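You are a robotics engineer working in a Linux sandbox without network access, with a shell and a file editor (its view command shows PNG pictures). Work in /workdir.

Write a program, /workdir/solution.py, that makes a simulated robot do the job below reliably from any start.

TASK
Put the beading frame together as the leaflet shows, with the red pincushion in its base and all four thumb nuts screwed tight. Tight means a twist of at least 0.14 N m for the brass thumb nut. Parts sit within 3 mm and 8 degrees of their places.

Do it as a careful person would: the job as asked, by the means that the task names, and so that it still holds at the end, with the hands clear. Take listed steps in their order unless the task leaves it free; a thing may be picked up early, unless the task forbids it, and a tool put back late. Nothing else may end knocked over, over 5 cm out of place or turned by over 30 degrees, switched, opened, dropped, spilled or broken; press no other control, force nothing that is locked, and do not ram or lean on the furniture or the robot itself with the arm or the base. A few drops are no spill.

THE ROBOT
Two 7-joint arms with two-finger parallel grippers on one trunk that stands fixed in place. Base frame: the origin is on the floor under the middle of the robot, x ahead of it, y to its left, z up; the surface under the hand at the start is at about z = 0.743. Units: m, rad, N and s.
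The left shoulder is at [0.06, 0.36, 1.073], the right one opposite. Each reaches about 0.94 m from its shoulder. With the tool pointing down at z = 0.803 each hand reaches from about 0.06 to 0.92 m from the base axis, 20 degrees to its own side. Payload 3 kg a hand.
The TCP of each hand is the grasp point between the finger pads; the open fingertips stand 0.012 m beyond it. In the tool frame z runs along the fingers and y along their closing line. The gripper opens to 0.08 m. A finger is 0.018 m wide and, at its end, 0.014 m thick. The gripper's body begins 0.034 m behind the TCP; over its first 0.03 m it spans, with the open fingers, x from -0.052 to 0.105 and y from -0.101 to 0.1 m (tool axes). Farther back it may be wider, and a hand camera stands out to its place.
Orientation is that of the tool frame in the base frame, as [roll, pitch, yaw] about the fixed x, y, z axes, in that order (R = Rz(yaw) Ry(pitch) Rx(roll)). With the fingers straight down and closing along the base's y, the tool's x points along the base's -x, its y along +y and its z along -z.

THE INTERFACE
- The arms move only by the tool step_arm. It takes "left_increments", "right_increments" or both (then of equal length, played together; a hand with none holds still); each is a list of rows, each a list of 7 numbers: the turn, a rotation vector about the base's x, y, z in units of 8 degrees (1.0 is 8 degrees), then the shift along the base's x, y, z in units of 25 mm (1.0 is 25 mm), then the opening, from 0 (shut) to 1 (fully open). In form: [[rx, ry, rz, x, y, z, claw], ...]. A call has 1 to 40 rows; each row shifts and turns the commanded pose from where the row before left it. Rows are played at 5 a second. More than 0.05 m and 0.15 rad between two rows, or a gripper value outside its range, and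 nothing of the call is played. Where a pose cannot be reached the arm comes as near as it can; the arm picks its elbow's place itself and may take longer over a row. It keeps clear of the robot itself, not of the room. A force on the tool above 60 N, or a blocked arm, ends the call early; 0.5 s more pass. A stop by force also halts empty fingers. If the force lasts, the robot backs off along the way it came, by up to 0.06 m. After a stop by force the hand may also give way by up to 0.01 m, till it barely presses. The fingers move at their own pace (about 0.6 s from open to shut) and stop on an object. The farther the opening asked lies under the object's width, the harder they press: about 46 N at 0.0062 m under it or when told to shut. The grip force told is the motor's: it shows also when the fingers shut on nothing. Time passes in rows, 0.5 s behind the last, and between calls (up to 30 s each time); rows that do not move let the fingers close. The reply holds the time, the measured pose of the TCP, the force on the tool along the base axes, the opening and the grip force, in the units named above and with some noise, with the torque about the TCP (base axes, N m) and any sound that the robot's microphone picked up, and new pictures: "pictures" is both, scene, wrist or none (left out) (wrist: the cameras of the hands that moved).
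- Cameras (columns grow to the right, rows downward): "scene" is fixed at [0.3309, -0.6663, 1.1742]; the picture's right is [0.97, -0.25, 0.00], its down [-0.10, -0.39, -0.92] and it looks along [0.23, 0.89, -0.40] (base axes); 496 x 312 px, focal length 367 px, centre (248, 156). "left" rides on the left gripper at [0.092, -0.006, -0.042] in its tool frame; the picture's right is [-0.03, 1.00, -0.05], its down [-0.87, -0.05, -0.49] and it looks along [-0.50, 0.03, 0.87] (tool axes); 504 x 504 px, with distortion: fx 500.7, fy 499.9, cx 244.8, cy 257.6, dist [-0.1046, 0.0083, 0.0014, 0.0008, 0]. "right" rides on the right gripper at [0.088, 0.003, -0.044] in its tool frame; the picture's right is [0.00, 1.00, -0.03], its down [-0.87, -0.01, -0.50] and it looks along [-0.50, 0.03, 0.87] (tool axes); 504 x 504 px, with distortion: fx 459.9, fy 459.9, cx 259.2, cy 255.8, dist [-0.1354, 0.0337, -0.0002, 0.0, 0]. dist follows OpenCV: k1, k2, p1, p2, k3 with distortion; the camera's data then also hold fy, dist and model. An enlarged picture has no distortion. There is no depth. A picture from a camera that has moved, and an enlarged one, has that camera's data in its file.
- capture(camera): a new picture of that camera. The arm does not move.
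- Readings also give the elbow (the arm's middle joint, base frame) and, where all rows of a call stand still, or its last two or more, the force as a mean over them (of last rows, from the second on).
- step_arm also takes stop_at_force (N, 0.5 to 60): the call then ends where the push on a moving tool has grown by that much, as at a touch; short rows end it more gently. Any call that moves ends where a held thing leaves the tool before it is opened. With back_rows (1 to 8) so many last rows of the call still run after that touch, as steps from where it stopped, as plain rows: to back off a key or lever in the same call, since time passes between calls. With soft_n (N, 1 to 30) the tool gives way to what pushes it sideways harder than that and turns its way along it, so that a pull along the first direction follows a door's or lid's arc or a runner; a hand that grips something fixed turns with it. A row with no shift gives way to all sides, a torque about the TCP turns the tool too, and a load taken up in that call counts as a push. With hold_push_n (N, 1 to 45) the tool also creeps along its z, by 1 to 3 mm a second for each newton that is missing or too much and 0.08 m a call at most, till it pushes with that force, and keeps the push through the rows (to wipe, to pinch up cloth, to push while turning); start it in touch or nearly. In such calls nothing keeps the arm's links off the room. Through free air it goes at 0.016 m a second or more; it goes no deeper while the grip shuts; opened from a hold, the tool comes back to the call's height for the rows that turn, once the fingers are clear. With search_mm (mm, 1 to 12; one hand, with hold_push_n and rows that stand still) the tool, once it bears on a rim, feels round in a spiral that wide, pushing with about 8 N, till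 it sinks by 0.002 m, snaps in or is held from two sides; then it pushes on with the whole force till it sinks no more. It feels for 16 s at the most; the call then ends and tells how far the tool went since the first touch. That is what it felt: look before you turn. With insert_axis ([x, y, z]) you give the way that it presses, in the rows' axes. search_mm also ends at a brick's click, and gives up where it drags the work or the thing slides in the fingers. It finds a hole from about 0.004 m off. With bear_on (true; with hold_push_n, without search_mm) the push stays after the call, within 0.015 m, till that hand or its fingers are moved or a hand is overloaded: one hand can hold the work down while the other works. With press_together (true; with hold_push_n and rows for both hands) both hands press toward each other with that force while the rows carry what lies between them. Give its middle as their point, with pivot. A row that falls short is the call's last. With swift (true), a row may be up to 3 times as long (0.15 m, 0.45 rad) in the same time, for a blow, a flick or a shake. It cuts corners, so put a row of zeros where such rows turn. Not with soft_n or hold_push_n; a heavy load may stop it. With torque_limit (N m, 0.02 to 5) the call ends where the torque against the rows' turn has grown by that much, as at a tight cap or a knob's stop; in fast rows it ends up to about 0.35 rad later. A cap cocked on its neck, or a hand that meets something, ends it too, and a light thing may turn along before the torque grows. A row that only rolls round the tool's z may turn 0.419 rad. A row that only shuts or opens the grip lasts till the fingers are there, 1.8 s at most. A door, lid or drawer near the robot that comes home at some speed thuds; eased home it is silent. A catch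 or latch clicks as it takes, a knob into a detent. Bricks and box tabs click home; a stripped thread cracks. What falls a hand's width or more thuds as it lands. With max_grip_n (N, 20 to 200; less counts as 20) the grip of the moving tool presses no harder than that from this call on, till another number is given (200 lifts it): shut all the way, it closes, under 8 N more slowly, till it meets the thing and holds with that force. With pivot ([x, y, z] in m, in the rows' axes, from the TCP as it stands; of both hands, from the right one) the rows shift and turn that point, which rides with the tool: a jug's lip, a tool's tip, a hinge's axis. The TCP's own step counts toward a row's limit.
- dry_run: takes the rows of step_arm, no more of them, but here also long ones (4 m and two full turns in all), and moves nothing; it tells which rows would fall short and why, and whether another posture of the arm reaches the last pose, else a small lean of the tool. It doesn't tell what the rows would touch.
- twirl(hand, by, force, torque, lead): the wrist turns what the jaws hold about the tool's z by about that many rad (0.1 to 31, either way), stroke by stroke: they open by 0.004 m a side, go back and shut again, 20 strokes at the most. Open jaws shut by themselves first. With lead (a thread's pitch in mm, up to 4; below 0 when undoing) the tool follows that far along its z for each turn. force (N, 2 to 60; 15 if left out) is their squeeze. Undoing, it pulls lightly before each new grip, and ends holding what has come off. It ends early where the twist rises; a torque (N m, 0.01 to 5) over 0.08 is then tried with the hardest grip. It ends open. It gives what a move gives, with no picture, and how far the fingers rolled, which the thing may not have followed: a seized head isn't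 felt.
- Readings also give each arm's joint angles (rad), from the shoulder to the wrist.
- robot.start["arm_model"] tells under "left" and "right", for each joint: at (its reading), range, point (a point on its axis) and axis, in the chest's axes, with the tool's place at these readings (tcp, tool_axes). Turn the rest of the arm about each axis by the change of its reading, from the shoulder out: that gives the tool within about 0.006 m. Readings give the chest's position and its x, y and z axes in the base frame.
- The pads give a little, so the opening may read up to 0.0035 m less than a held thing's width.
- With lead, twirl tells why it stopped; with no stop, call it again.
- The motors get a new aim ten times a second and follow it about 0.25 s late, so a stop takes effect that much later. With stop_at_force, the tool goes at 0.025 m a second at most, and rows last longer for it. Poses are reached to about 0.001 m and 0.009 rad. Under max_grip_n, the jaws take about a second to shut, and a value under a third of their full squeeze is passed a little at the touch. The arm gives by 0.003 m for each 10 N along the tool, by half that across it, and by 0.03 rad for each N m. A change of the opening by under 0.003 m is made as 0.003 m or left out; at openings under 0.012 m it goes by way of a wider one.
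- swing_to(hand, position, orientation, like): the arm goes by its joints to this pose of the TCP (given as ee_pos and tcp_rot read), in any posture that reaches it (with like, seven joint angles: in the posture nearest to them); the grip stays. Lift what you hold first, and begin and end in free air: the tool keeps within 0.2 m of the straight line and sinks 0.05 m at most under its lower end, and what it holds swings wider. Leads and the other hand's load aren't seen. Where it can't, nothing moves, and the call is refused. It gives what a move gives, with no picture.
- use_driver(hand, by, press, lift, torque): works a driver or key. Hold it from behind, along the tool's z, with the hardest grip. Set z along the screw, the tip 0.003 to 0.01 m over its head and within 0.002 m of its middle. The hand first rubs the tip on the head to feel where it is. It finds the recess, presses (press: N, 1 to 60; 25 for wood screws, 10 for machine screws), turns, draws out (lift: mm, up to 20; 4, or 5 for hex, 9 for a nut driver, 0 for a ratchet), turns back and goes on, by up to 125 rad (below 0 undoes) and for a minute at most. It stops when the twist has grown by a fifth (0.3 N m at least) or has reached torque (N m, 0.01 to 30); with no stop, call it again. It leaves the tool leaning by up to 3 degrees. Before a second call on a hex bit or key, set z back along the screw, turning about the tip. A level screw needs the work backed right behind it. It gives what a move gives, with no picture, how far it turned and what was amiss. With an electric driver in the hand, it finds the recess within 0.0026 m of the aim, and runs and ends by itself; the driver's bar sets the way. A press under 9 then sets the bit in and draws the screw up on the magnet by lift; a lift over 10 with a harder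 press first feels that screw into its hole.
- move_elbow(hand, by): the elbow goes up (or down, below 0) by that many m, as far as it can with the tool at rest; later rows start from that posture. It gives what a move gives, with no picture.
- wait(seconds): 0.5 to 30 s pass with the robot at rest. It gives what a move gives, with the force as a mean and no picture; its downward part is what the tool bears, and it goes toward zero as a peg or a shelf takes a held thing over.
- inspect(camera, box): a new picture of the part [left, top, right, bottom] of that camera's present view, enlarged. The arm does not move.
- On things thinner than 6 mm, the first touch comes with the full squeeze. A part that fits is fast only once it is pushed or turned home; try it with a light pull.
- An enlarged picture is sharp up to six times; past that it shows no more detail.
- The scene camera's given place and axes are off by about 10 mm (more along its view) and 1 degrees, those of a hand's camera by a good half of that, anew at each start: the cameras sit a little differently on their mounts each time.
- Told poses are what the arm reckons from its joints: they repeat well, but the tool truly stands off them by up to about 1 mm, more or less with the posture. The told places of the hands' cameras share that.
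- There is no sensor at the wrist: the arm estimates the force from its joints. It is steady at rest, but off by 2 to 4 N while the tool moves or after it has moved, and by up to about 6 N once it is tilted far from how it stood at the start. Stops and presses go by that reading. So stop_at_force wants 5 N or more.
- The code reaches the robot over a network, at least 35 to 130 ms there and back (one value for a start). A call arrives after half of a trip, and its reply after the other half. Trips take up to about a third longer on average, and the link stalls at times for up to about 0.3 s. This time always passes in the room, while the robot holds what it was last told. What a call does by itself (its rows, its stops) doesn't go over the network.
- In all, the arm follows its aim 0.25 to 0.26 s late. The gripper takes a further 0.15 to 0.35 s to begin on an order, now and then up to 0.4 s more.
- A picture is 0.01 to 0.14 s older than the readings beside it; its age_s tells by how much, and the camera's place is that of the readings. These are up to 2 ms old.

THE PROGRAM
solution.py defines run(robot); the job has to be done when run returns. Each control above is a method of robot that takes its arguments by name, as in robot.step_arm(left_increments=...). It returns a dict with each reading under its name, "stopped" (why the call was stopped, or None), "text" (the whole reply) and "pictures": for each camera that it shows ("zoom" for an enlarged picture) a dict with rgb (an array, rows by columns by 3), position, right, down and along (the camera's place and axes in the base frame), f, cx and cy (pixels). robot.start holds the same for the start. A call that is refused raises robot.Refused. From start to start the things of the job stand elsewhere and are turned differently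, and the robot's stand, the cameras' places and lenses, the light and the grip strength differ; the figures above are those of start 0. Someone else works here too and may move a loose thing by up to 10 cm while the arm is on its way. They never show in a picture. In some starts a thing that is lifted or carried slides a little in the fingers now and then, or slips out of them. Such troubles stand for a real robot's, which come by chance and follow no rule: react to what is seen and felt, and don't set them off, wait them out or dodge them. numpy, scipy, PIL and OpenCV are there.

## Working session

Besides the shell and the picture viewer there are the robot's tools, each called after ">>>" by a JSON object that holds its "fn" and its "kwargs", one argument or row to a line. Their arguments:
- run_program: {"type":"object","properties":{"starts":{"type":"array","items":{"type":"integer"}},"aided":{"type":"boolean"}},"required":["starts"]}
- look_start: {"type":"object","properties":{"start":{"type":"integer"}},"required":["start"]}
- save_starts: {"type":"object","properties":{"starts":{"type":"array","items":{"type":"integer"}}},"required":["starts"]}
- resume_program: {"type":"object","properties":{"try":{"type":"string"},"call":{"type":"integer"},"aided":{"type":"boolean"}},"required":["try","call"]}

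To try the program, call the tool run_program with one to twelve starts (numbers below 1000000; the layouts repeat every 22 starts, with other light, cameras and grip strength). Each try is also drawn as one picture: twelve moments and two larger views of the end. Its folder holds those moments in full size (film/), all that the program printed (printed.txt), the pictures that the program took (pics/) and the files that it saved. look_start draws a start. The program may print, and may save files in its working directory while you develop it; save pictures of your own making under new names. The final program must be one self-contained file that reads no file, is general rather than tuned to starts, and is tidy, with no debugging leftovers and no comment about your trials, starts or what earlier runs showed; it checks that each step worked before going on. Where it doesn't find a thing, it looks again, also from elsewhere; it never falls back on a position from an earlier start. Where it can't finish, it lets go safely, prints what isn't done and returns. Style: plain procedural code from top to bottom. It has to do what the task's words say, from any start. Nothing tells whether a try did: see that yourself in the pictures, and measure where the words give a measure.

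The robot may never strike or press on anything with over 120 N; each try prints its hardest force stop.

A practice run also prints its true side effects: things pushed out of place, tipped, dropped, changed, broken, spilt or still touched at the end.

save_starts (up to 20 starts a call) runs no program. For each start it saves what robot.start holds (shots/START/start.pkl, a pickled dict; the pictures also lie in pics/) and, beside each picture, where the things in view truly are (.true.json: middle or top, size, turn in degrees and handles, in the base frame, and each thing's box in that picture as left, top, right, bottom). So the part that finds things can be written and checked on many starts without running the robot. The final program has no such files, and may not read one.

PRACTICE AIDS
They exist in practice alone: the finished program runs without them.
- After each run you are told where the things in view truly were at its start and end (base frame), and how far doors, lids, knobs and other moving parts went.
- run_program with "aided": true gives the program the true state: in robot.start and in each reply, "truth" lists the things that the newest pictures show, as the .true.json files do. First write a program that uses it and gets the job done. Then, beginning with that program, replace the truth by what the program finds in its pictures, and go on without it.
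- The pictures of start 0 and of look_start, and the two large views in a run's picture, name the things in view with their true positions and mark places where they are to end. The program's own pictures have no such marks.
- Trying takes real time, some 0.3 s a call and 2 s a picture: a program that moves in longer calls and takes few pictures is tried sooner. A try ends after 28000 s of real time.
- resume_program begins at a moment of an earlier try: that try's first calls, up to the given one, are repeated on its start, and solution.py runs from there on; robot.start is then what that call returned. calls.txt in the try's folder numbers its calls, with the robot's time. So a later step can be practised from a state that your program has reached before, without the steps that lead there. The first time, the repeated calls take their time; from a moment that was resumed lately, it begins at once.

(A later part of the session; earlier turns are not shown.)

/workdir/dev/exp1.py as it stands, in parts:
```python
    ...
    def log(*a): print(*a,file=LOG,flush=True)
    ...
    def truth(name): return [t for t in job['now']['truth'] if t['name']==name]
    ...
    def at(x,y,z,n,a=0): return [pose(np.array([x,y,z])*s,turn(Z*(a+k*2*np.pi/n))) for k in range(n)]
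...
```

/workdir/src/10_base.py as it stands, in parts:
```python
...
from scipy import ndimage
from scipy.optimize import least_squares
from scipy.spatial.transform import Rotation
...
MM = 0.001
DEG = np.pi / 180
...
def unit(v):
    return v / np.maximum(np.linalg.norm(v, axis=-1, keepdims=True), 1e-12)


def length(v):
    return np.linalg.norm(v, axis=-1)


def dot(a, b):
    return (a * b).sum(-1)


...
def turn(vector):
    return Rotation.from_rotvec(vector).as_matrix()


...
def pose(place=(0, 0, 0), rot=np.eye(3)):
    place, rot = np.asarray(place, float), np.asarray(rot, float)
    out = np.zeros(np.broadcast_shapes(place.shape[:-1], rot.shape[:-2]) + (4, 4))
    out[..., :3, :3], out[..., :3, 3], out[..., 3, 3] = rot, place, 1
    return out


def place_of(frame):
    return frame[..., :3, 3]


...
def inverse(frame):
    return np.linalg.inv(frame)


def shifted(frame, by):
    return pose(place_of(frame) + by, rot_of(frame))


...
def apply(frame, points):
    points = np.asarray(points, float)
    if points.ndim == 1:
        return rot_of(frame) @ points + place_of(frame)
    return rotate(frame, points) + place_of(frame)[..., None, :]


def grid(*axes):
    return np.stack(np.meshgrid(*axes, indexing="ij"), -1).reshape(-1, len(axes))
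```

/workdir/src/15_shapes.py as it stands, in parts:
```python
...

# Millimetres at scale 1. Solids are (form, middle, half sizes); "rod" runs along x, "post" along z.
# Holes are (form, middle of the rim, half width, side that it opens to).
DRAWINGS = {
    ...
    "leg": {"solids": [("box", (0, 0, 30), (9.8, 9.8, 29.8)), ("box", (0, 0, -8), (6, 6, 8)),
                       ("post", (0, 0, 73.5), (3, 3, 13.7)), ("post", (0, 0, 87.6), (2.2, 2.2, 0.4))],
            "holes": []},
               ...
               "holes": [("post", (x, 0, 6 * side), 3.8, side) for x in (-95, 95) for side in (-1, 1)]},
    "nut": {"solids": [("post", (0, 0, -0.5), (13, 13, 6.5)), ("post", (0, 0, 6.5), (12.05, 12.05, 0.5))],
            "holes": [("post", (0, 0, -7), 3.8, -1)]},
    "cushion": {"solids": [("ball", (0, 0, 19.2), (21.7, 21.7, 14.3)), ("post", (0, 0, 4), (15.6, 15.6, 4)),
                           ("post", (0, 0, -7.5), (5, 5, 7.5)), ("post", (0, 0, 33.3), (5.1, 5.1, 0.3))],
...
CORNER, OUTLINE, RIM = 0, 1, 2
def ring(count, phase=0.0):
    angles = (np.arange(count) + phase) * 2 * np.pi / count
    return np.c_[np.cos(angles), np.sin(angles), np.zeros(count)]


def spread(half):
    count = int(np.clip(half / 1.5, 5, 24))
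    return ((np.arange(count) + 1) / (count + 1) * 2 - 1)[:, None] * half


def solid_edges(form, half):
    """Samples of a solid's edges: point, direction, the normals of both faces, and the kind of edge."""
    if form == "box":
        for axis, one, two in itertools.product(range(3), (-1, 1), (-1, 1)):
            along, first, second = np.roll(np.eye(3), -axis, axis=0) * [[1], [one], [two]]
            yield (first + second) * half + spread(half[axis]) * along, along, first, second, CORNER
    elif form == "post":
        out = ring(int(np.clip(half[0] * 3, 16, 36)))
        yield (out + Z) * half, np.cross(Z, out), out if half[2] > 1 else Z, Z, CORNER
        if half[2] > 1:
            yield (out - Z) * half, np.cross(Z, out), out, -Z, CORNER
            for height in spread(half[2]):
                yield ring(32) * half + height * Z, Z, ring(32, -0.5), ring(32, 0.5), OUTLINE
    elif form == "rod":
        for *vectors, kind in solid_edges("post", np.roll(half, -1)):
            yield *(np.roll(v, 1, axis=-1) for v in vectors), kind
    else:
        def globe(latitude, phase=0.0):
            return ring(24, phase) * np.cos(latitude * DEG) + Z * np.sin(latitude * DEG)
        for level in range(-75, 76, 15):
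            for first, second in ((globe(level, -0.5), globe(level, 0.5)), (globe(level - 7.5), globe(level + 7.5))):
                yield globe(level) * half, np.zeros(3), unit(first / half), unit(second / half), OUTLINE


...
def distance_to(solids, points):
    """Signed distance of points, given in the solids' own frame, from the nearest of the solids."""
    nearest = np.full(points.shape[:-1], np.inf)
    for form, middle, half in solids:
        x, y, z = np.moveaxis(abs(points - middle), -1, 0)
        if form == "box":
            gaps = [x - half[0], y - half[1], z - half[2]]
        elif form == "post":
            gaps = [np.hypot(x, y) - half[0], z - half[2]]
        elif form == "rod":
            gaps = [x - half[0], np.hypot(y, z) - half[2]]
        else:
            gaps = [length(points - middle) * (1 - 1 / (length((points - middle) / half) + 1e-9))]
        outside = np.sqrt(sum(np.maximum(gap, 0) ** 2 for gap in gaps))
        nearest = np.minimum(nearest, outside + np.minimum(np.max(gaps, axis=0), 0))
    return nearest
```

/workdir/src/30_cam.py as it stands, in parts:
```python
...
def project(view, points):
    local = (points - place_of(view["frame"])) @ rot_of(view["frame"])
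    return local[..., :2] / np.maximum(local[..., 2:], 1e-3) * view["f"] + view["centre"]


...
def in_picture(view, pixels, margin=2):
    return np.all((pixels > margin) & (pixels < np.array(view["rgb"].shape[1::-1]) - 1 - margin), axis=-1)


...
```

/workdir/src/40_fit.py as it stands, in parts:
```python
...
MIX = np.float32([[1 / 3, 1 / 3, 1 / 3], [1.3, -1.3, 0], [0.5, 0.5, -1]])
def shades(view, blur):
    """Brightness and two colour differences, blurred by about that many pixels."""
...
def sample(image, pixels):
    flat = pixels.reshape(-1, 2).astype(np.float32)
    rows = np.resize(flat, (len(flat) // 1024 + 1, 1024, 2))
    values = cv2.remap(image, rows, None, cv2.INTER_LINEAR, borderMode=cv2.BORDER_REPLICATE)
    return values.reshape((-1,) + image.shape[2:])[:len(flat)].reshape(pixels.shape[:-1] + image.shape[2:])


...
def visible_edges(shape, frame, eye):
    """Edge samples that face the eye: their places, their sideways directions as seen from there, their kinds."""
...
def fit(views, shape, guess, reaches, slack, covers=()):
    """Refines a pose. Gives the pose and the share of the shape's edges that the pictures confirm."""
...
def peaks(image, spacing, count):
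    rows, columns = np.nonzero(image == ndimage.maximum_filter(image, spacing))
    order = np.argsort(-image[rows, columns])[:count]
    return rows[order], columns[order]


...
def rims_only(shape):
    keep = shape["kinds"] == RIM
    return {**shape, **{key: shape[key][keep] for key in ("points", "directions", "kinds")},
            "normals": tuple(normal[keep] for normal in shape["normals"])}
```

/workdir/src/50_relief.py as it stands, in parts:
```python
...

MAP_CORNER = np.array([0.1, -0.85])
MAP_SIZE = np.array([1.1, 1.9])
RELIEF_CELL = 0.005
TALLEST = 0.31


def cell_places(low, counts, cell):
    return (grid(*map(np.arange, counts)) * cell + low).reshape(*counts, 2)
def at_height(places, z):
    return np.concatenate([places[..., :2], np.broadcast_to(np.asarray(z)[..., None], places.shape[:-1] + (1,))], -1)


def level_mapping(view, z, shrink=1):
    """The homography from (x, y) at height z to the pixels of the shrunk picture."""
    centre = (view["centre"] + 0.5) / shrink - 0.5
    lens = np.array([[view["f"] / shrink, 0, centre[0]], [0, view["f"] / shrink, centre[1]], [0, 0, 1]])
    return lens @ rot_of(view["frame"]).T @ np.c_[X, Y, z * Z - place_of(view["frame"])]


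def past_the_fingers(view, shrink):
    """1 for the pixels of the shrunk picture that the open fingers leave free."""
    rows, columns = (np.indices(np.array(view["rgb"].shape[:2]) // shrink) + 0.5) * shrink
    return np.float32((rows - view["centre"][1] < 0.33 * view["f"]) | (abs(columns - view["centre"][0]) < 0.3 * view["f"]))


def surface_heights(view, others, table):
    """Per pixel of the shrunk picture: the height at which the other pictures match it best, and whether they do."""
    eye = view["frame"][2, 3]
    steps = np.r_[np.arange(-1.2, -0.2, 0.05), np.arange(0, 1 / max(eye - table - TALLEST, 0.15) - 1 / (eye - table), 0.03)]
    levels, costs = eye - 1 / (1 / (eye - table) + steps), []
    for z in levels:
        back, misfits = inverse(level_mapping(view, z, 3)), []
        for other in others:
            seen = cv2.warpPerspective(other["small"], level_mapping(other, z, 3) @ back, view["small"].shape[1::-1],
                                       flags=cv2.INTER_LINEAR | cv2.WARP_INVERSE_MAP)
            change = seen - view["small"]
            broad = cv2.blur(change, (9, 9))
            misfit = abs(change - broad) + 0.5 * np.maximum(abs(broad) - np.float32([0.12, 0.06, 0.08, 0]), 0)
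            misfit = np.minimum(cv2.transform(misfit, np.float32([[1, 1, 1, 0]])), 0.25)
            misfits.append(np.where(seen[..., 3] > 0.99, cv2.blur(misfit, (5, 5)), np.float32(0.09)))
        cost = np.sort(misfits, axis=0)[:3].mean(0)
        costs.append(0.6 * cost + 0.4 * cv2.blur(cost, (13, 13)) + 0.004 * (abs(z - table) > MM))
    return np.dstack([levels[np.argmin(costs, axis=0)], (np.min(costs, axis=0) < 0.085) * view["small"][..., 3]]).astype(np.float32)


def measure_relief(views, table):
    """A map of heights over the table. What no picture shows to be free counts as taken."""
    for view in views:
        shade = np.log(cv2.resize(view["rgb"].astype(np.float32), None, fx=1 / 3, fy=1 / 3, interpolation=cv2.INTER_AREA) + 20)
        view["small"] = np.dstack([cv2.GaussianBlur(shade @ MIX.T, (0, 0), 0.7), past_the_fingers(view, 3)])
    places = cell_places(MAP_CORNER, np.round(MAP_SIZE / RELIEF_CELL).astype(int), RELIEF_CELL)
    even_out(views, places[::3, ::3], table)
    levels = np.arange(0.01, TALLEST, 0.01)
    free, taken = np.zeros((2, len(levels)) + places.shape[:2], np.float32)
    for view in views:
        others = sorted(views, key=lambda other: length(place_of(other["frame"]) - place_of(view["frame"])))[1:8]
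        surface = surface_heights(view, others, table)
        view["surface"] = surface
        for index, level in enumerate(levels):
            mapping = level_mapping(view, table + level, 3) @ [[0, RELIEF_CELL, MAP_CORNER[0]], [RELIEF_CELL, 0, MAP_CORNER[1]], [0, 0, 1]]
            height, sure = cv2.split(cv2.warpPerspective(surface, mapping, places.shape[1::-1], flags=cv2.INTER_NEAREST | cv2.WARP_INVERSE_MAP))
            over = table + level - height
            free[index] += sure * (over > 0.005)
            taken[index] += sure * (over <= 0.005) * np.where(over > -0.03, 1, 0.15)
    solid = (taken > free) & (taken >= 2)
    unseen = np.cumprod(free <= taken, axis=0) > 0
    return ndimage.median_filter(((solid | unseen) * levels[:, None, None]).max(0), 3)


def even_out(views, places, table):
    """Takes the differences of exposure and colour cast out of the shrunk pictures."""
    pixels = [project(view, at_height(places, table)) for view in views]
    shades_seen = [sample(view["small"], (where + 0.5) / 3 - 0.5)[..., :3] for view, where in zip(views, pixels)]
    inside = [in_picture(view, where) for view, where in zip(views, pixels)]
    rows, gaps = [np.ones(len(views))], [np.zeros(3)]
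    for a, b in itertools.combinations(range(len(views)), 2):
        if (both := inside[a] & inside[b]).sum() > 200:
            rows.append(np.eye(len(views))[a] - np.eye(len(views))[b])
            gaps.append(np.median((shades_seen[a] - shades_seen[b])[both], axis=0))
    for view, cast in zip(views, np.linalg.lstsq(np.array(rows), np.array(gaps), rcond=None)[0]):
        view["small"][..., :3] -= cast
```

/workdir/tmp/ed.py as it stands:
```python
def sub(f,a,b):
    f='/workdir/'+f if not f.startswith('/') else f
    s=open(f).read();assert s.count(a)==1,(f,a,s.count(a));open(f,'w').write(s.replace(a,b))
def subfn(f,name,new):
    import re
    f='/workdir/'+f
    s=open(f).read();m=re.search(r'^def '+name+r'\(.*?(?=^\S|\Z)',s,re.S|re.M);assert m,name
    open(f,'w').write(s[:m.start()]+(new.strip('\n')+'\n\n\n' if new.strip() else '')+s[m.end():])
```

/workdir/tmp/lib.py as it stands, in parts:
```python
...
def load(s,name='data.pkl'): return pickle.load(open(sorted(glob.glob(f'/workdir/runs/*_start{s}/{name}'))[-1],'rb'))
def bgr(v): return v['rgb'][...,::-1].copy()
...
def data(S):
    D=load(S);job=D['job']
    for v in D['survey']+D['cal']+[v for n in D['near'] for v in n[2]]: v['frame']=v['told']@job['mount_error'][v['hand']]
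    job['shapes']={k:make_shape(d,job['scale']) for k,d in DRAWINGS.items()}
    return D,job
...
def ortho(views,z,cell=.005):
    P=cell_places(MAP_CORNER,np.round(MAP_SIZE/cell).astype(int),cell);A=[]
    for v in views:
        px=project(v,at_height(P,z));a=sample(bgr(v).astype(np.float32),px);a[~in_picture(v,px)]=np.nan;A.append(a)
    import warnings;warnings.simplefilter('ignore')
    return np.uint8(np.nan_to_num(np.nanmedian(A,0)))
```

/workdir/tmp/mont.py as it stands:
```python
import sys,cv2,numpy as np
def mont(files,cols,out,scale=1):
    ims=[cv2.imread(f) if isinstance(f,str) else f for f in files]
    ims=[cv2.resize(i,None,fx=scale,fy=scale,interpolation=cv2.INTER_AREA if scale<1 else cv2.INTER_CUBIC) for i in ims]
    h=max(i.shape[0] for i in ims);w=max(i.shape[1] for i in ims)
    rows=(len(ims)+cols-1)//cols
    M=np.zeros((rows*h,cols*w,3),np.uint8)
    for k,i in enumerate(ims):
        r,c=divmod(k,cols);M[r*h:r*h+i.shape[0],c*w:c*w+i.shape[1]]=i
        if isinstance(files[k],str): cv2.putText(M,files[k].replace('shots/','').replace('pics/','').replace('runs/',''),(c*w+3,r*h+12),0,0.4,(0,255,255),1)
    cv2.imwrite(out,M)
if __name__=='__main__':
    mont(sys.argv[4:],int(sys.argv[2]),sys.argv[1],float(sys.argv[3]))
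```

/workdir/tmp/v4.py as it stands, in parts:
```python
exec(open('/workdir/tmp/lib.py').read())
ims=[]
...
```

View /workdir/tmp/a.png

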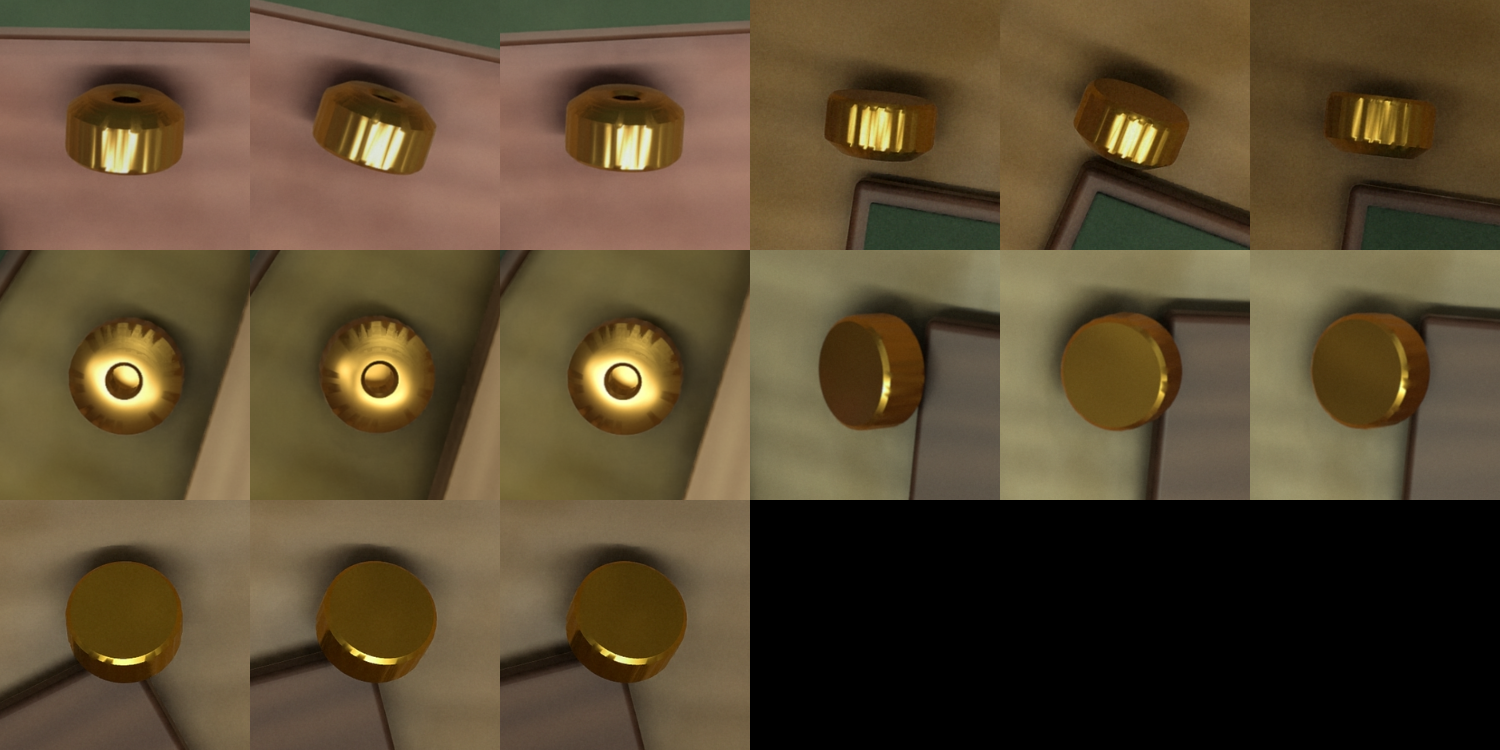

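```bash
cd /workdir && python3 - <<'E'
exec(open('/workdir/tmp/ed.py').read())
f='src/15_shapes.py'
sub(f,'''# Millimetres at scale 1. Solids are (form, middle, half sizes); "rod" runs along x, "post" along z.
''','''# Millimetres at scale 1. Solids are (form, middle, half sizes). A "rod" runs along x; a "post" runs
# along z and has its lower and upper radius for half sizes.
''')
sub(f,'("post", (0, 0, 87.6), (2.2, 2.2, 0.4))','("post", (0, 0, 87.6), (3, 2.2, 0.4))')
sub(f,'''[("post", (0, 0, -0.5), (13, 13, 6.5)), ("post", (0, 0, 6.5), (12.05, 12.05, 0.5))],
            "holes": [("post", (0, 0, -7), 3.8, -1)]''','''[("post", (0, 0, 1.25), (13, 13, 4.75)), ("post", (0, 0, 6.5), (13, 12.05, 0.5)),
                       ("post", (0, 0, -5.25), (9, 13, 1.75))],
            "holes": [("post", (0, 0, -7), 4.1, -1)]''')
sub(f,'(15.6, 15.6, 4)','(15, 16.3, 4)')
sub(f,'''        out = ring(int(np.clip(half[0] * 3, 16, 36)))
        yield (out + Z) * half, np.cross(Z, out), out if half[2] > 1 else Z, Z, CORNER
        if half[2] > 1:
            yield (out - Z) * half, np.cross(Z, out), out, -Z, CORNER
            for height in spread(half[2]):
                yield ring(32) * half + height * Z, Z, ring(32, -0.5), ring(32, 0.5), OUTLINE
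''','''        lower, upper, height = half
        out, slope = ring(int(np.clip(upper * 3, 16, 36))), Z * (lower - upper) / (2 * height)
        yield out * upper + Z * height, np.cross(Z, out), out if height > 1 else Z, Z, CORNER
        if height > 1:
            yield out * lower - Z * height, np.cross(Z, out), unit(out + slope), -Z, CORNER
            for level in spread(height):
                yield (ring(32) * np.interp(level, [-height, height], [lower, upper]) + level * Z, Z,
                       ring(32, -0.5) + slope, ring(32, 0.5) + slope, OUTLINE)
''')
sub(f,'count = int(np.clip(half / 1.5, 5, 24))','count = int(np.clip(half / 1.5, min(5, half + 0.5), 24))')
sub(f,'''            gaps = [np.hypot(x, y) - half[0], z - half[2]]''','''            gaps = [np.hypot(x, y) - np.interp(points[..., 2] - middle[2], [-half[2], half[2]], half[:2]), z - half[2]]''')

f='src/50_relief.py'
subfn(f,'surface_heights','''
def surface_heights(view, others, table, top):
    """Per pixel of the shrunk picture: the height at which the other pictures match it best, and whether they do."""
    above = view["frame"][2, 3] - table
    nearness = np.r_[np.arange(0.36, 0.9, 0.03), np.arange(1, 1 / max(1 - top / above, 0.3), 8 / view["f"])]
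    levels, costs = table + above - above / nearness, []
    for z in levels:
        back, misfits = inverse(level_mapping(view, z, 3)), []
        for other in others:
            seen = warped(other["small"], level_mapping(other, z, 3) @ back, view["small"].shape)
            change = seen - view["small"]
            broad = cv2.blur(change, (9, 9))
            misfit = abs(change - broad) + 0.5 * np.maximum(abs(broad) - np.float32([0.12, 0.06, 0.08, 0]), 0)
            misfit = np.minimum(cv2.transform(misfit, np.float32([[1, 1, 1, 0]])), 0.25)
            misfits.append(np.where(seen[..., 3] > 0.99, cv2.blur(misfit, (5, 5)), np.float32(0.09)))
        cost = np.sort(misfits, axis=0)[:3].mean(0)
        costs.append(0.6 * cost + 0.4 * cv2.blur(cost, (13, 13)) + 0.004 * (abs(z - table) > 1e-4))
    return np.float32(np.dstack([levels[np.argmin(costs, axis=0)], (np.min(costs, axis=0) < 0.085) * view["small"][..., 3]]))
''')
subfn(f,'measure_relief','''
def measure_relief(views, area, table, top):
    """The area with the heights of what stands on it. What no picture shows to be free counts as taken."""
    for view in views:
        shrunk = cv2.resize(np.float32(view["rgb"]), None, fx=1 / 3, fy=1 / 3, interpolation=cv2.INTER_AREA)
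        view["small"] = np.dstack([cv2.GaussianBlur(np.log(shrunk + 20) @ MIX.T, (0, 0), 0.7), past_the_fingers(view, 3)])
    even_out(views, at_height(cell_places(area)[::3, ::3], table))
    levels, step = np.linspace(top / 30, top, 30, retstep=True)
    free, taken = np.zeros((2, len(levels), *area["counts"]), np.float32)
    for view in views:
        others = sorted(views, key=lambda other: length(place_of(other["frame"]) - place_of(view["frame"])))[1:8]
        surface = surface_heights(view, others, table, top)
        for index, level in enumerate(levels):
            mapping = level_mapping(view, table + level, 3) @ area["mapping"]
            height, sure = cv2.split(warped(surface, mapping, area["counts"], cv2.INTER_NEAREST))
            over = (table + level - height) / step
            free[index] += sure * (over > 0.5)
            taken[index] += sure * (over <= 0.5) * np.where(over > -3, 1, 0.15)
    solid = (taken > free) & (taken >= 2)
    unseen = np.cumprod(free <= taken, axis=0) > 0
    return {**area, "heights": table + ndimage.median_filter(((solid | unseen) * levels[:, None, None]).max(0), 3)}
''')
subfn(f,'cell_places','''
def new_area(corner, size, cell):
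    """A grid of cells on the table, with the homography from (column, row) to (x, y)."""
    return {"corner": np.asarray(corner), "cell": cell, "counts": tuple(int(round(side / cell)) for side in size),
            "mapping": np.array([[0, cell, corner[0]], [cell, 0, corner[1]], [0, 0, 1]])}


def cell_places(area):
    return np.moveaxis(np.indices(area["counts"]), 0, -1) * area["cell"] + area["corner"]


def warped(image, mapping, counts, how=cv2.INTER_LINEAR):
    return cv2.warpPerspective(image, mapping, counts[1::-1], flags=how | cv2.WARP_INVERSE_MAP)
''')
sub(f,'def even_out(views, places, table):','def even_out(views, places):')
sub(f,'project(view, at_height(places, table)) for view','project(view, places) for view')
sub(f,'''MAP_CORNER = np.array([0.1, -0.85])
MAP_SIZE = np.array([1.1, 1.9])
RELIEF_CELL = 0.005
TALLEST = 0.31


''','')
sub(f,'0.33 * view["f"]) | (abs(columns - view["centre"][0]) < 0.3 * view["f"])','0.36 * view["f"]) | (abs(columns - view["centre"][0]) < 0.3 * view["f"])')
sub('tmp/lib.py','P=cell_places(MAP_CORNER,np.round(MAP_SIZE/cell).astype(int),cell)','P=cell_places(new_area((.1,-.85),(1.1,1.9),cell))')
E
cat > src/55_find.py <<'E'


# ---------------------------------------------------------------- finding the parts

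# The ways a part can rest: its turn from upright (degrees) and the number of headings worth trying.
RESTS = {
    "cushion": [((0, 0, 0), 1), ((62, 0, 0), 12)],
    "leg": [((0, 0, 0), 24), ((90, 0, 0), 60)],
    "slat": [((0, 0, 0), 120), ((90, 0, 0), 120)],
    "roller": [((0, 0, 0), 180), ((90, 0, 0), 180)],
    "nut": [((0, 0, 0), 1), ((180, 0, 0), 1), ((90, 0, 0), 16), ((40, 0, 0), 12), ((140, 0, 0), 12)],
}
COUNTS = {"cushion": 1, "leg": 4, "slat": 2, "roller": 2, "nut": 4}
# How many turns about its own z leave a part looking the same; round parts are given 24.
FOLDS = {"cushion": 24, "leg": 4, "slat": 2, "roller": 2, "nut": 24}


def resting(shape, rot, place):
    """The pose in which the shape, so turned, stands on the place with its main body over it."""
    lowest = (shape["points"] @ rot[2]).min()
    return pose(place - (rot @ shape["solids"][0][1]) * [1, 1, 0] - lowest * Z, rot)


def middle_of(job, part):
    return apply(part["frame"], job["shapes"][part["kind"]]["solids"][0][1])


def edge_spectra(views, area, table, levels):
    """Per level, the Fourier transform of the edges that the pictures share there, as doubled angles."""
    total = np.zeros((len(levels), *area["counts"], 3), np.float32)
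    for view in views:
        to_picture = level_mapping(view, table, 1) @ area["mapping"]
        blur = 0.6 * area["cell"] * view["f"] / (view["frame"][2, 3] - table)
        flat = warped(shades(view, blur), to_picture, area["counts"])
        valid = cv2.erode(warped(past_the_fingers(view, 1), to_picture, area["counts"]), np.ones((5, 5)))
        slope = cv2.Sobel(flat, -1, 0, 1) / 4 + 1j * cv2.Sobel(flat, -1, 1, 0) / 4
        edge = (slope ** 2).sum(-1) / ((abs(slope) ** 2).sum(-1) + 14.0 ** 2) * valid
        field = np.float32(np.dstack([edge.real, edge.imag, valid]))
        for layer, z in zip(total, levels):
            layer += warped(field, inverse(to_picture) @ level_mapping(view, z, 1) @ area["mapping"], area["counts"])
    return fft2((total[..., 0] + 1j * total[..., 1]) / (total[..., 2] + np.float32(0.5)))


def match_outline(shape, rots, spectra, area, table, levels):
    """Poses in which the outline of the shape, as seen from above, best matches the shared edges."""
    best, source = np.zeros(area["counts"], np.float32), np.zeros(area["counts"], int)
    frames = []
    for rot in rots:
        frame = resting(shape, rot, table * Z)
        points, across, _ = visible_edges(shape, frame, np.array([0.01, 0.02, 50]))
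        stencil, cells = np.zeros(area["counts"], np.complex64), points[:, :2] / area["cell"]
        for corner in grid([0, 1], [0, 1]):
            near = np.floor(cells).astype(int) + corner
            np.add.at(stencil, tuple((near % area["counts"]).T),
                      np.prod(1 - abs(cells - near), axis=1) * (across[:, 0] + 1j * across[:, 1]) ** 2 / len(points))
        stencil = np.conj(fft2(stencil))
        for spectrum, rise in zip(spectra, levels - np.median(points[:, 2])):
            if -0.003 < rise < 0.032:
                score = ifft2(spectrum * stencil).real
                source[score > best] = len(frames)
                best = np.maximum(best, score)
                frames.append(shifted(frame, rise * Z))
    return [(best[cell], shifted(frames[source[cell]], at_height(area["corner"] + np.multiply(cell, area["cell"]), 0)))
            for cell in zip(*peaks(best, 9, 150))]


def colour_match(views, kind, shape, frame):
    """From 0 to 1: how well the pictures show the colour of that kind of part at the pose."""
    _, middle, half = shape["solids"][0]
    points = apply(frame, middle + grid(*[(-0.6, 0.6)] * 3) * half)
    seen = [sample(view["rgb"], pixels)[in_picture(view, pixels)] for view in views for pixels in [project(view, points)]]
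    red, green, blue = np.vstack(seen + [np.zeros((1, 3))]).T + 5.0
    if kind == "cushion":
        fits = (red > 1.6 * green) & (red > 1.4 * blue) & (green < 1.6 * blue + 8)
    elif kind == "nut":
        fits = (green > 1.7 * blue) & (red > 0.95 * green) & (red < 2.3 * green) | (np.minimum(red, green) > 215)
    elif kind == "roller":
        fits = (red < 1.35 * green) & (green < 1.25 * red) & (green < 1.8 * blue) & (blue < 1.25 * green) & (green > 45)
    else:
        fits = (red > green) & (green > 1.08 * blue) & (red < 2.2 * green) & (red > 45)
    return fits.mean()


def views_of(views, place, count=5):
    """The pictures that show the place from nearest."""
    showing = [view for view in views if in_picture(view, project(view, place), 12)]
    return sorted(showing, key=lambda view: length(place_of(view["frame"]) - place))[:count]


def search(job, views, kinds, corner, size):
    """Sightings of parts of those kinds in that region of the table, the most convincing first."""
    area, table = new_area(corner, size, 2 * MM), job["table"]
    levels = table + np.arange(0.008, 0.12, 0.005)
    spectra, sightings = edge_spectra(views, area, table, levels), []
    for kind in kinds:
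        shape = job["shapes"][kind]
        for tilt, headings in RESTS[kind]:
            same = FOLDS[kind] if tilt[0] == 0 or kind in ("slat", "roller") else 1
            rots = turn(np.arange(0, 1 / same, 1 / headings)[:, None] * 2 * np.pi * Z) @ turn(np.multiply(tilt, DEG))
            guesses = [(score * min(1, 1.5 * colour_match(views_of(views, place_of(frame)), kind, shape, frame)), frame)
                       for score, frame in match_outline(shape, rots, spectra, area, table, levels)]
            for rough, frame in sorted(guesses, key=lambda guess: -guess[0])[:COUNTS[kind] + 6]:
                near = views_of(views, place_of(frame))
                frame, score = fit(near, shape, frame, (5, 4, 3, 2, 2), [0.1] * 3 + [0.005] * 3)
                colour = colour_match(near, kind, shape, frame)
                sightings.append({"kind": kind, "frame": frame, "score": score * min(1, 1.5 * colour), "rough": rough, "colour": colour})
    return sorted(sightings, key=lambda sighting: -sighting["score"])
E
sed -i 's/^from scipy.optimize/from scipy.fft import fft2, ifft2\nfrom scipy.optimize/' src/10_base.py
cat >> tmp/lib.py <<'E'
NAMES={'cushion':'red pincushion','leg':'frame leg','slat':'side slat','roller':'taped roller','nut':'brass thumb nut'}
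TC={'cushion':9,'leg':36,'slat':0,'roller':0,'nut':0}
def terr(job,truth,p):
    c=apply(p['frame'],Z*TC[p['kind']]*MM*job['scale']);d=[length(c-t['centre']) for t in truth[NAMES[p['kind']]]]
    return int(np.argmin(d)),min(d)*1e3
E
cat > tmp/d1.py <<'E'
exec(open('/workdir/tmp/lib.py').read())
def one(S):
    D,job=data(S);t=time.time();L=search(job,D['survey'],COUNTS,(.22,-.66),(.8,1.5));o=f'{S} {time.time()-t:.0f}s\n'
    pickle.dump(L,open(f'tmp/L{S}.pkl','wb'))
    for k in COUNTS:
        K=[]
        for p in L:
            if p['kind']==k and all(length(middle_of(job,p)-middle_of(job,q))>.018 for q in K): K.append(p)
        o+='  '+k[:4]+' '+' '.join(('%s%.0f/%.0f/%.0f(%.0f,t%.0f)'%('' if terr(job,D['truth'],p)[1]<8 else 'X',p['score']*100,p['rough']*100,p['colour']*100,terr(job,D['truth'],p)[1],np.arccos(p['frame'][2,2])/DEG)) for p in K[:COUNTS[k]+1])+'\n'
    return o
if __name__=='__main__':
    import multiprocessing as M
    cv2.setNumThreads(1)
    print(''.join(M.Pool(2).map(one,list(map(int,sys.argv[1:])))))
E
OMP_NUM_THREADS=1 python3 tmp/d1.py 7 15 6 10
```

```text
7 15s
  cush 43/43/64(6,t5) X19/12/60(368,t62)
  leg 55/19/97(1,t0) 39/21/98(1,t2) X37/34/83(462,t94) X37/32/88(471,t90) X36/35/83(468,t85)
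  slat 76/64/98(2,t2) 73/65/98(2,t1) X44/45/88(54,t2)
  roll 77/50/98(2,t0) 76/51/98(2,t1) X38/29/90(39,t2)
  nut 68/86/83(2,t1) 67/56/97(3,t34) 65/84/78(3,t1) 61/64/85(2,t2) X18/8/30(112,t43)
15 16s
  cush X47/54/85(9,t4) X36/17/82(710,t3)
  leg 60/23/98(5,t0) 41/22/98(5,t2) X40/34/97(508,t94) X38/33/97(509,t90) X36/33/97(556,t95)
  slat 75/67/98(2,t3) 74/68/98(2,t0) X45/42/97(55,t1)
  roll 74/52/97(2,t0) 71/49/97(2,t1) X47/29/82(38,t7)
  nut 67/59/98(6,t5) 62/62/98(5,t2) 57/63/98(6,t4) 49/42/93(5,t48) X39/30/59(425,t39)
6 14s
  cush X34/39/83(12,t62) X19/12/89(360,t62)
  leg 56/22/98(2,t0) X33/35/98(503,t88) X32/36/98(458,t88) X32/35/98(466,t93) X31/34/98(459,t87)
  slat 65/71/98(2,t2) 64/63/98(2,t2) X43/44/98(112,t2)
  roll 63/52/97(3,t0) 61/54/98(3,t1) X34/29/98(40,t4)
  nut 66/72/98(2,t4) 63/81/90(1,t1) 46/72/54(2,t1) 46/35/93(1,t40) X9/5/16(105,t43)
10 14s
  cush 61/57/83(4,t4) X31/22/73(707,t59)
  leg X37/33/64(579,t91) X37/30/76(551,t90) 37/20/98(4,t3) X35/23/72(509,t2) X34/30/96(430,t92)
  slat 82/66/98(2,t1) 77/56/97(1,t6) X48/42/76(98,t3)
  roll 75/55/98(2,t1) 75/48/98(2,t1) X45/27/97(61,t2)
  nut 75/72/98(2,t3) 70/85/90(1,t1) 69/81/88(1,t2) 56/51/88(7,t0) X36/35/78(110,t3)
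```

```bash
cd /workdir && python3 - <<'E'
exec(open('/workdir/tmp/ed.py').read())
f='src/55_find.py'
sub(f,'''        stencil, cells = np.zeros''','''        level = abs(points[:, 2] - np.quantile(points[:, 2], 0.3)) < 0.009
        points, across = points[level], across[level]
        stencil, cells = np.zeros''')
E
cat > tmp/d2.py <<'E'
exec(open('/workdir/tmp/lib.py').read())
ims=[]
for S in (7,15,6,10):
    D,job=data(S);c=np.mean([t['centre'] for t in D['truth']['frame leg']],0);c[2]+=.024*job['scale']
    A=new_area(c[:2]-.08,(.16,.16),.0007);vs=views_of(D['survey'],c,9)
    W=[warped(bgr(v),level_mapping(v,c[2],1)@A['mapping'],A['counts']) for v in vs];print(len(vs),c[2]-job['table'])
    ims+=(W+W)[:5]+[np.uint8(np.sum(W,0)/np.maximum(1,(np.array(W)>0).sum(0)))]
    for t in D['truth']['frame leg']:
        f=pose(np.array(t['centre'])-Z*.036*job['scale'],turn(Z*t['yaw']*DEG));print(round(fit(vs[:5],job['shapes']['leg'],f,(5,4,3,2,2),[.1]*3+[.005]*3)[1],2),end=' ')
mont(ims,6,'tmp/a.png',1)
E
python3 tmp/d2.py
```

```text
4 0.08079428564549596
0.59 0.6 0.61 0.59 8 0.07426459139039387
0.59 0.61 0.6 0.6 8 0.08044895344017355
0.61 0.58 0.56 0.56 9 0.07916834289977726
0.59 0.58 0.6 0.62 
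```

View /workdir/tmp/a.png

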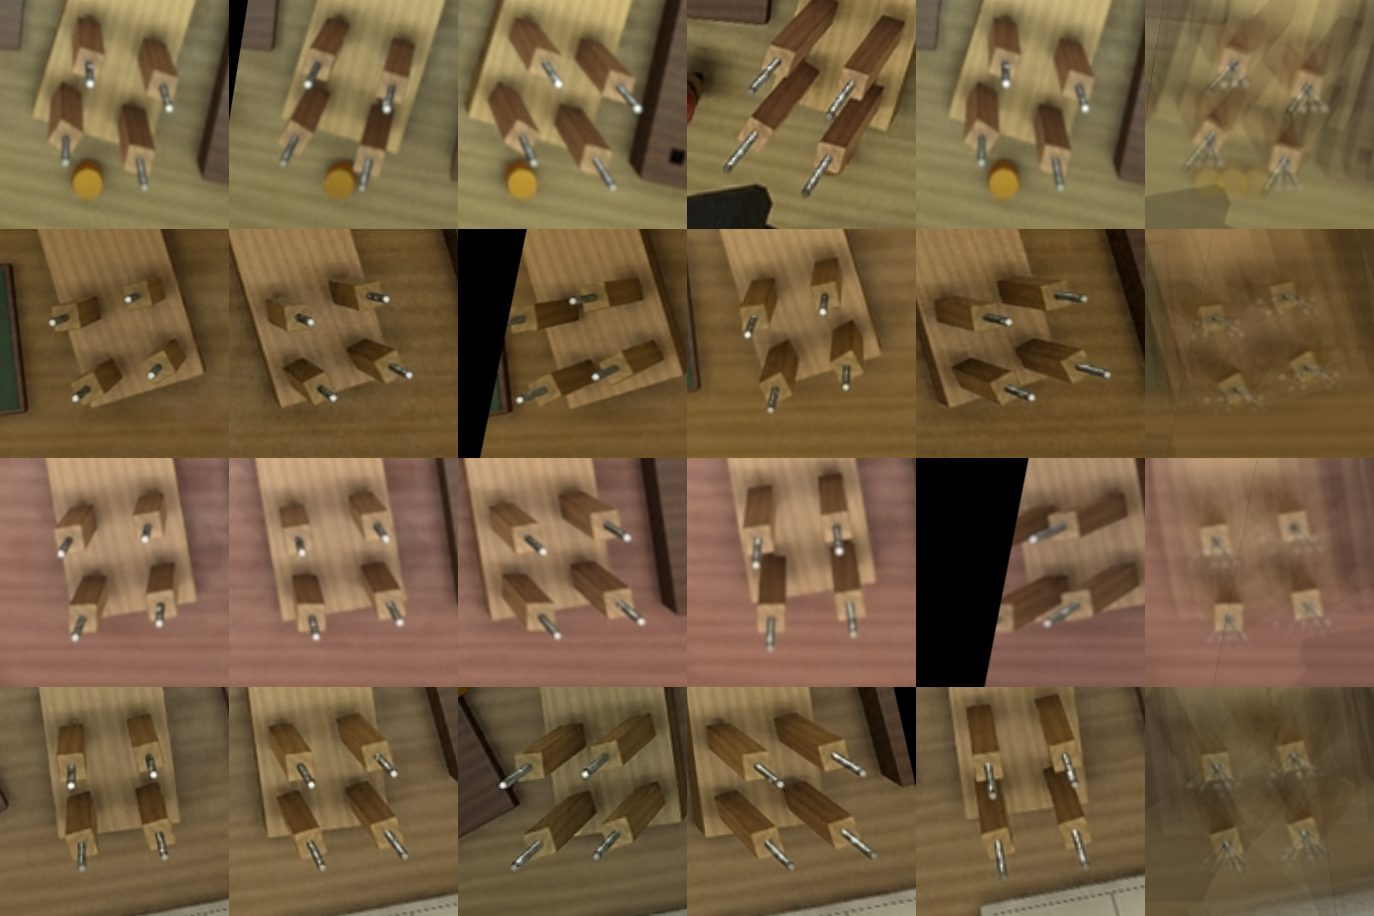

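```bash
cd /workdir && python3 - <<'E'
exec(open('/workdir/tmp/ed.py').read())
f='src/55_find.py'
sub(f,'def colour_match(','''def match_studs(job, views, area):
    """Poses of legs that would stand under the thin upright steel things in the pictures."""
    total, count = np.zeros((2, *area["counts"]), np.float32)
    for view in views:
        size = 2 * int(0.007 * view["f"] / (view["frame"][2, 3] - job["table"] - 0.1)) + 1
        yellow = cv2.GaussianBlur(np.log(np.float32(view["rgb"]) + 20) @ MIX[2], (0, 0), size / 12)
        steel = np.minimum(cv2.morphologyEx(yellow, cv2.MORPH_BLACKHAT, np.ones((size, size))), 0.25)
        for rise in (0.084, 0.09, 0.096, 0.102):
            mapping = level_mapping(view, job["table"] + rise * job["scale"]) @ area["mapping"]
            total += warped(steel * past_the_fingers(view, 1), mapping, area["counts"])
            count += warped(past_the_fingers(view, 1), mapping, area["counts"])
    places = cell_places(area)[peaks(total / (count + 3), 11, 12)]
    return [pose(at_height(place, job["table"] + 0.02 * job["scale"]), turn(heading * DEG * Z)) for place in places for heading in (0, 30, 60)]


def colour_match(''')
subfn(f,'search','''
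def search(job, views, kinds, corner, size):
    """Sightings of parts of those kinds in that region of the table, the most convincing first."""
    area, table = new_area(corner, size, 2 * MM), job["table"]
    levels = table + np.arange(0.008, 0.09, 0.005)
    spectra, sightings = edge_spectra(views, area, table, levels), []
    for kind in kinds:
        shape = job["shapes"][kind]
        guesses = match_studs(job, views, area) if kind == "leg" else []
        for tilt, headings in RESTS[kind]:
            same = FOLDS[kind] if tilt == 0 or kind in ("slat", "roller") else 1
            rots = turn(np.arange(0, 1 / same, 1 / headings)[:, None] * 2 * np.pi * Z) @ turn(tilt * DEG * X)
            matches = [(score * colour_match(views_of(views, place_of(frame)), kind, shape, frame), frame)
                       for score, frame in match_outline(shape, rots, spectra, area, table, levels)]
            guesses += [frame for _, frame in sorted(matches, key=lambda match: -match[0])[:COUNTS[kind] + 6]]
        for guess in guesses:
            near = views_of(views, place_of(guess))
            frame, score = fit(near, shape, guess, (6, 5, 4, 3, 2, 2), SLACK[kind])
            sightings.append({"kind": kind, "frame": frame, "score": score * colour_match(near, kind, shape, frame)})
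    return sorted(sightings, key=lambda sighting: -sighting["score"])


def overlaps(job, part, other):
    """Whether two parts would take up the same room."""
    for one, two in ((part, other), (other, part)):
        _, middle, half = job["shapes"][one["kind"]]["solids"][0]
        core = middle + grid(*(np.linspace(-1, 1, 9) * (size - 0.003) for size in half)) * 0.85
        if (distance_to(job["shapes"][two["kind"]]["solids"], apply(inverse(two["frame"]) @ one["frame"], core)) < 0).any():
            return True
    return False


def distinct(job, sightings, known):
    """The sightings that collide neither with a known part nor with a more convincing sighting."""
    kept = []
    for sighting in sightings:
        if not any(overlaps(job, sighting, other) for other in known + kept):
            kept.append(sighting)
    return kept
''')
sub(f,'return fits.mean()','return min(1.0, 1.8 * fits.mean())')
s=open('/workdir/'+f).read();a=s.index('# The ways a part');b=s.index('COUNTS = ')
open('/workdir/'+f,'w').write(s[:a]+'''# The ways a part can rest: its turn from upright in degrees, and the number of headings worth trying.
RESTS = {"cushion": [(0, 1), (62, 12)], "leg": [(0, 24), (90, 60)], "slat": [(0, 120), (90, 120)],
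         "roller": [(0, 180), (90, 180)], "nut": [(0, 1), (180, 1), (90, 16), (40, 12), (140, 12)]}
# How far a fit may turn (rad) and shift (m) a part from its guess, in the part's own axes.
SLACK = {kind: (*turns, 0.005, 0.005, 0.005) for kind, turns in (
    ("cushion", (0.05, 0.05, 0.01)), ("leg", (0.05, 0.05, 0.3)), ("slat", (0.05, 0.1, 0.1)),
    ("roller", (0.3, 0.1, 0.1)), ("nut", (0.1, 0.1, 0.01)))}
'''+s[b:])
E
cat > tmp/d1.py <<'E'
exec(open('/workdir/tmp/lib.py').read())
def one(S):
    D,job=data(S);t=time.time();L=search(job,D['survey'],COUNTS,(.22,-.66),(.8,1.5));L=distinct(job,L,[{'kind':'base','frame':job['base']}]);o=f'{S} {time.time()-t:.0f}s'
    pickle.dump(L,open(f'tmp/L{S}.pkl','wb'))
    for k in COUNTS:
        K=[p for p in L if p['kind']==k]
        o+=' |'+k[:1]+' '+' '.join(('%s%.0f%s'%('' if terr(job,D['truth'],p)[1]<13 else 'X',p['score']*100,'t%.0f'%(np.arccos(p['frame'][2,2])/DEG) if p['frame'][2,2]<.97 else '')) for p in K[:COUNTS[k]+1])
    return o+'\n'
if __name__=='__main__':
    import multiprocessing as M
    cv2.setNumThreads(1)
    print(''.join(M.Pool(2).map(one,list(map(int,sys.argv[1:])))))
E
OMP_NUM_THREADS=1 python3 tmp/d1.py 0 2 4 5 6 7 9 10 15 18 20 21
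```

```text
0 18s |c 50 X29 |l 59 58 58 57 X24 |s 72 67 X33t91 |r 67 67 |n 70 67 63 62 X19
2 18s |c 58 X7t62 |l 64 62 61 57 X19 |s 70 67 X30t89 |r 66 64 |n 70 69 64 59 X23t41
4 18s |c 66 X28 |l 67 67 66 65 X32 |s 78 74 X45t83 |r 76 76 X24 |n 75 75 67 66 X52t93
5 18s |c 63 X27t62 |l 63 63 62 61 X28 |s 78 75 X41t87 |r 75 75 |n 73 67 66 63 X31
6 20s |c 36 X31 |l 61 58 57 56 X25 |s 64 64 X42t86 |r 63 61 |n 64 55 52 45t175 X14
7 19s |c 52 X4 |l 60 60 59 58 X29 |s 75 74 X36t87 |r 77 76 X22t107 |n 68 65 62t38 52t40 X20t42
9 18s |c 38 X33t62 |l 55 54 54 48 X25t91 |s 67 67 X24t87 |r 69 68 |n 66 65 65 64 X9t44
10 19s |c 62 X32t62 |l 62 60 59 58 X27 |s 80 77 X37t84 |r 75 75 |n 75 69 69 56t17 X18t96
15 18s |c 50 X29t61 |l 61 60 60 59 X37 |s 75 74 X39t91 |r 74 71 |n 67 62 56 48t48 X37t91
18 19s |c 51 X24 |l 57 57 56 54 X21 |s 62 62 X42t86 |r 61 61 |n 63 62 59 59 X15t37
20 19s |c 59 X28 |l 65 64 63 62 X22 |s 68 64 X40t86 |r 69 67 X22t110 |n 71 70 65 49t174 X24t90
21 18s |c 65 X31 |l 63 62 60 59 X28 |s 75 74 X38t95 |r 74 74 |n 74 67 65 57t178 X39t89
```

```bash
cd /workdir
cat >> src/55_find.py <<'E'


def levelled(job, kind, frame):
    """A round part's pose with a level x axis, and exactly upright or upside down where it nearly is."""
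    if FOLDS[kind] < 24:
        return frame
    axis, middle = frame[:3, 2], job["shapes"][kind]["solids"][0][1]
    tilt = np.arccos(np.round(axis[2]) if abs(axis[2]) > 0.99 else axis[2])
    rot = turn(np.arctan2(axis[0], -axis[1]) * Z) @ turn(tilt * X)
    return pose(apply(frame, middle) - rot @ middle, rot)


def mark_bonus(job, views, kind, frame):
    """Positive where a nut's hole or the pincushion's green button shows as the pose has it, else negative."""
    shape = job["shapes"][kind]
    if kind == "nut":
        facing = [view for view in views if dot(unit(place_of(frame) - place_of(view["frame"])), frame[:3, 2]) > 0.3]
        return 0.6 * (fit(facing, rims_only(shape), frame, (1, 0.7), [0.001] * 6)[1] - 0.3) if facing else 0.0
    if kind == "cushion":
        button = apply(frame, shape["solids"][-1][1] + ring(8) * 0.003)
        colours = np.vstack([np.float32(sample(view["rgb"], project(view, button))) for view in views])
        return 0.2 * np.mean(colours[:, 1] > colours[:, 0])
    return 0.0


def examine(job, views, kind, guess):
    """The exact pose of a part in close pictures, and how well they confirm it. Tries the ways it may lie."""
    shape = job["shapes"][kind]
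    middle = shape["solids"][0][1]
    guesses = [guess]
    if FOLDS[kind] == 24:
        rots = [turn(heading * Z) @ turn(tilt * DEG * X) for tilt, count in RESTS[kind]
                for heading in np.arange(count) * 2 * np.pi / count]
        guesses += [pose(apply(guess, middle) - rot @ middle, rot) for rot in rots]
    elif kind == "roller":
        guesses += [guess @ pose(rot=turn(roll * DEG * X)) for roll in range(20, 180, 20)]
    rough = sorted((fit(views, shape, frame, (7, 5, 3, 2, 1.5), SLACK[kind]) for frame in guesses), key=lambda found: -found[1])
    guesses = [frame for frame, _ in rough[:5]]
    if kind == "nut":
        guesses += [frame @ pose(middle, turn(np.pi * X)) for frame in guesses]
    fine = [fit(views, shape, frame, (3, 2, 1.5, 1, 0.7, 0.7), SLACK[kind]) for frame in guesses]
    frame, score = max(fine, key=lambda found: found[1] + mark_bonus(job, views, kind, found[0]))
    return levelled(job, kind, frame), score * colour_match(views, kind, shape, frame)
E
cat > tmp/d3.py <<'E'
exec(open('/workdir/tmp/lib.py').read())
def one(S):
    D,job=data(S);L=pickle.load(open(f'tmp/L{S}.pkl','rb'));o=f'{S}';t=time.time()
    P=[p for k in COUNTS for p in [p for p in L if p['kind']==k][:COUNTS[k]]]
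    for n,c,vs in D['near']:
        Q=[p for p in P if NAMES[p['kind']]==n]
        if not Q: continue
        p=min(Q,key=lambda p:length(middle_of(job,p)-c));f,s=examine(job,vs,p['kind'],p['frame']);i,e=terr(job,D['truth'],{**p,'frame':f});tt=D['truth'][n][i]['tilt'];ft=np.arccos(f[2,2])/DEG
        o+=' %s%.0f(%.0f%s)'%(p['kind'][0],s*100,e,' t%.0f/%d'%(ft,tt) if max(ft,tt)>3 else '')
    B=sorted([p for p in P if p['kind'] in('slat','roller')],key=lambda p:p['frame'][1,3])
    g=[round(1e3*(distance_to(job['shapes'][b['kind']]['solids'],apply(inverse(b['frame']),place_of(a['frame']))))-12*job['scale']) for a,b in zip(B,B[1:])]
    return o+f' gaps {"".join(b["kind"][0] for b in B)} {g} {time.time()-t:.0f}s\n'
if __name__=='__main__':
    import multiprocessing as M
    cv2.setNumThreads(1)
    print(''.join(M.Pool(2).map(one,list(map(int,sys.argv[1:])))))
E
OMP_NUM_THREADS=1 python3 tmp/d3.py 0 2 4 5 6 7 9 10 15 18 20 21
```

```text
0 gaps ssrr [26, 20, 31] 0s
2 gaps ssrr [33, 23, 26] 0s
4 gaps ssrr [25, 22, 31] 0s
5 gaps ssrr [36, 26, 26] 0s
6 gaps ssrr [23, 30, 26] 0s
7 gaps ssrr [21, 22, 36] 0s
9 gaps ssrr [18, 22, 29] 0s
10 gaps ssrr [31, 32, 19] 0s
15 gaps ssrr [20, 26, 26] 0s
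18 gaps ssrr [29, 14, 39] 0s
20 gaps ssrr [36, 36, 25] 0s
21 gaps ssrr [31, 27, 20] 0s
```

```bash
cd /workdir && grep -n "near" dev/collect.py; python3 - <<'E'
exec(open('/workdir/tmp/lib.py').read())
D,job=data(6);print([(n,c) for n,c,v in D['near']])
E
sed -i "s/if NAMES\[p\['kind'\]\]==n\]/if p['kind'] in n]/" tmp/d3.py; OMP_NUM_THREADS=1 python3 tmp/d3.py 0 2 4 5 6 7 9 10 15 18 20 21
```

```text
13:    out={'survey':survey(job),'cal':[],'near':[]}
52:            out['near'].append((name,c,vs))
[('bars', array([0.595, 0.294, 0.763])), ('legs', array([ 0.714, -0.152,  0.79 ])), ('cushion', array([ 0.839, -0.294,  0.758])), ('nut', array([ 0.75 , -0.325,  0.746])), ('nut', array([ 0.55 , -0.104,  0.741]))]multiprocessing.pool.RemoteTraceback: 
"""
Traceback (most recent call last):
  File "/workdir/tmp/d3.py", line 8, in one
    p=min(Q,key=lambda p:length(middle_of(job,p)-c));f,s=examine(job,vs,p['kind'],p['frame']);i,e=terr(job,D['truth'],{**p,'frame':f});tt=D['truth'][n][i]['tilt'];ft=np.arccos(f[2,2])/DEG
                                                                                                                                          ~~~~~~~~~~^^^
KeyError: 'legs'
"""

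The above exception was the direct cause of the following exception:

Traceback (most recent call last):
  File "/workdir/tmp/d3.py", line 16, in <module>
    print(''.join(M.Pool(2).map(one,list(map(int,sys.argv[1:])))))
                  ~~~~~~~~~~~~~^^^^^^^^^^^^^^^^^^^^^^^^^^^^^^^^^
KeyError: 'legs'
```

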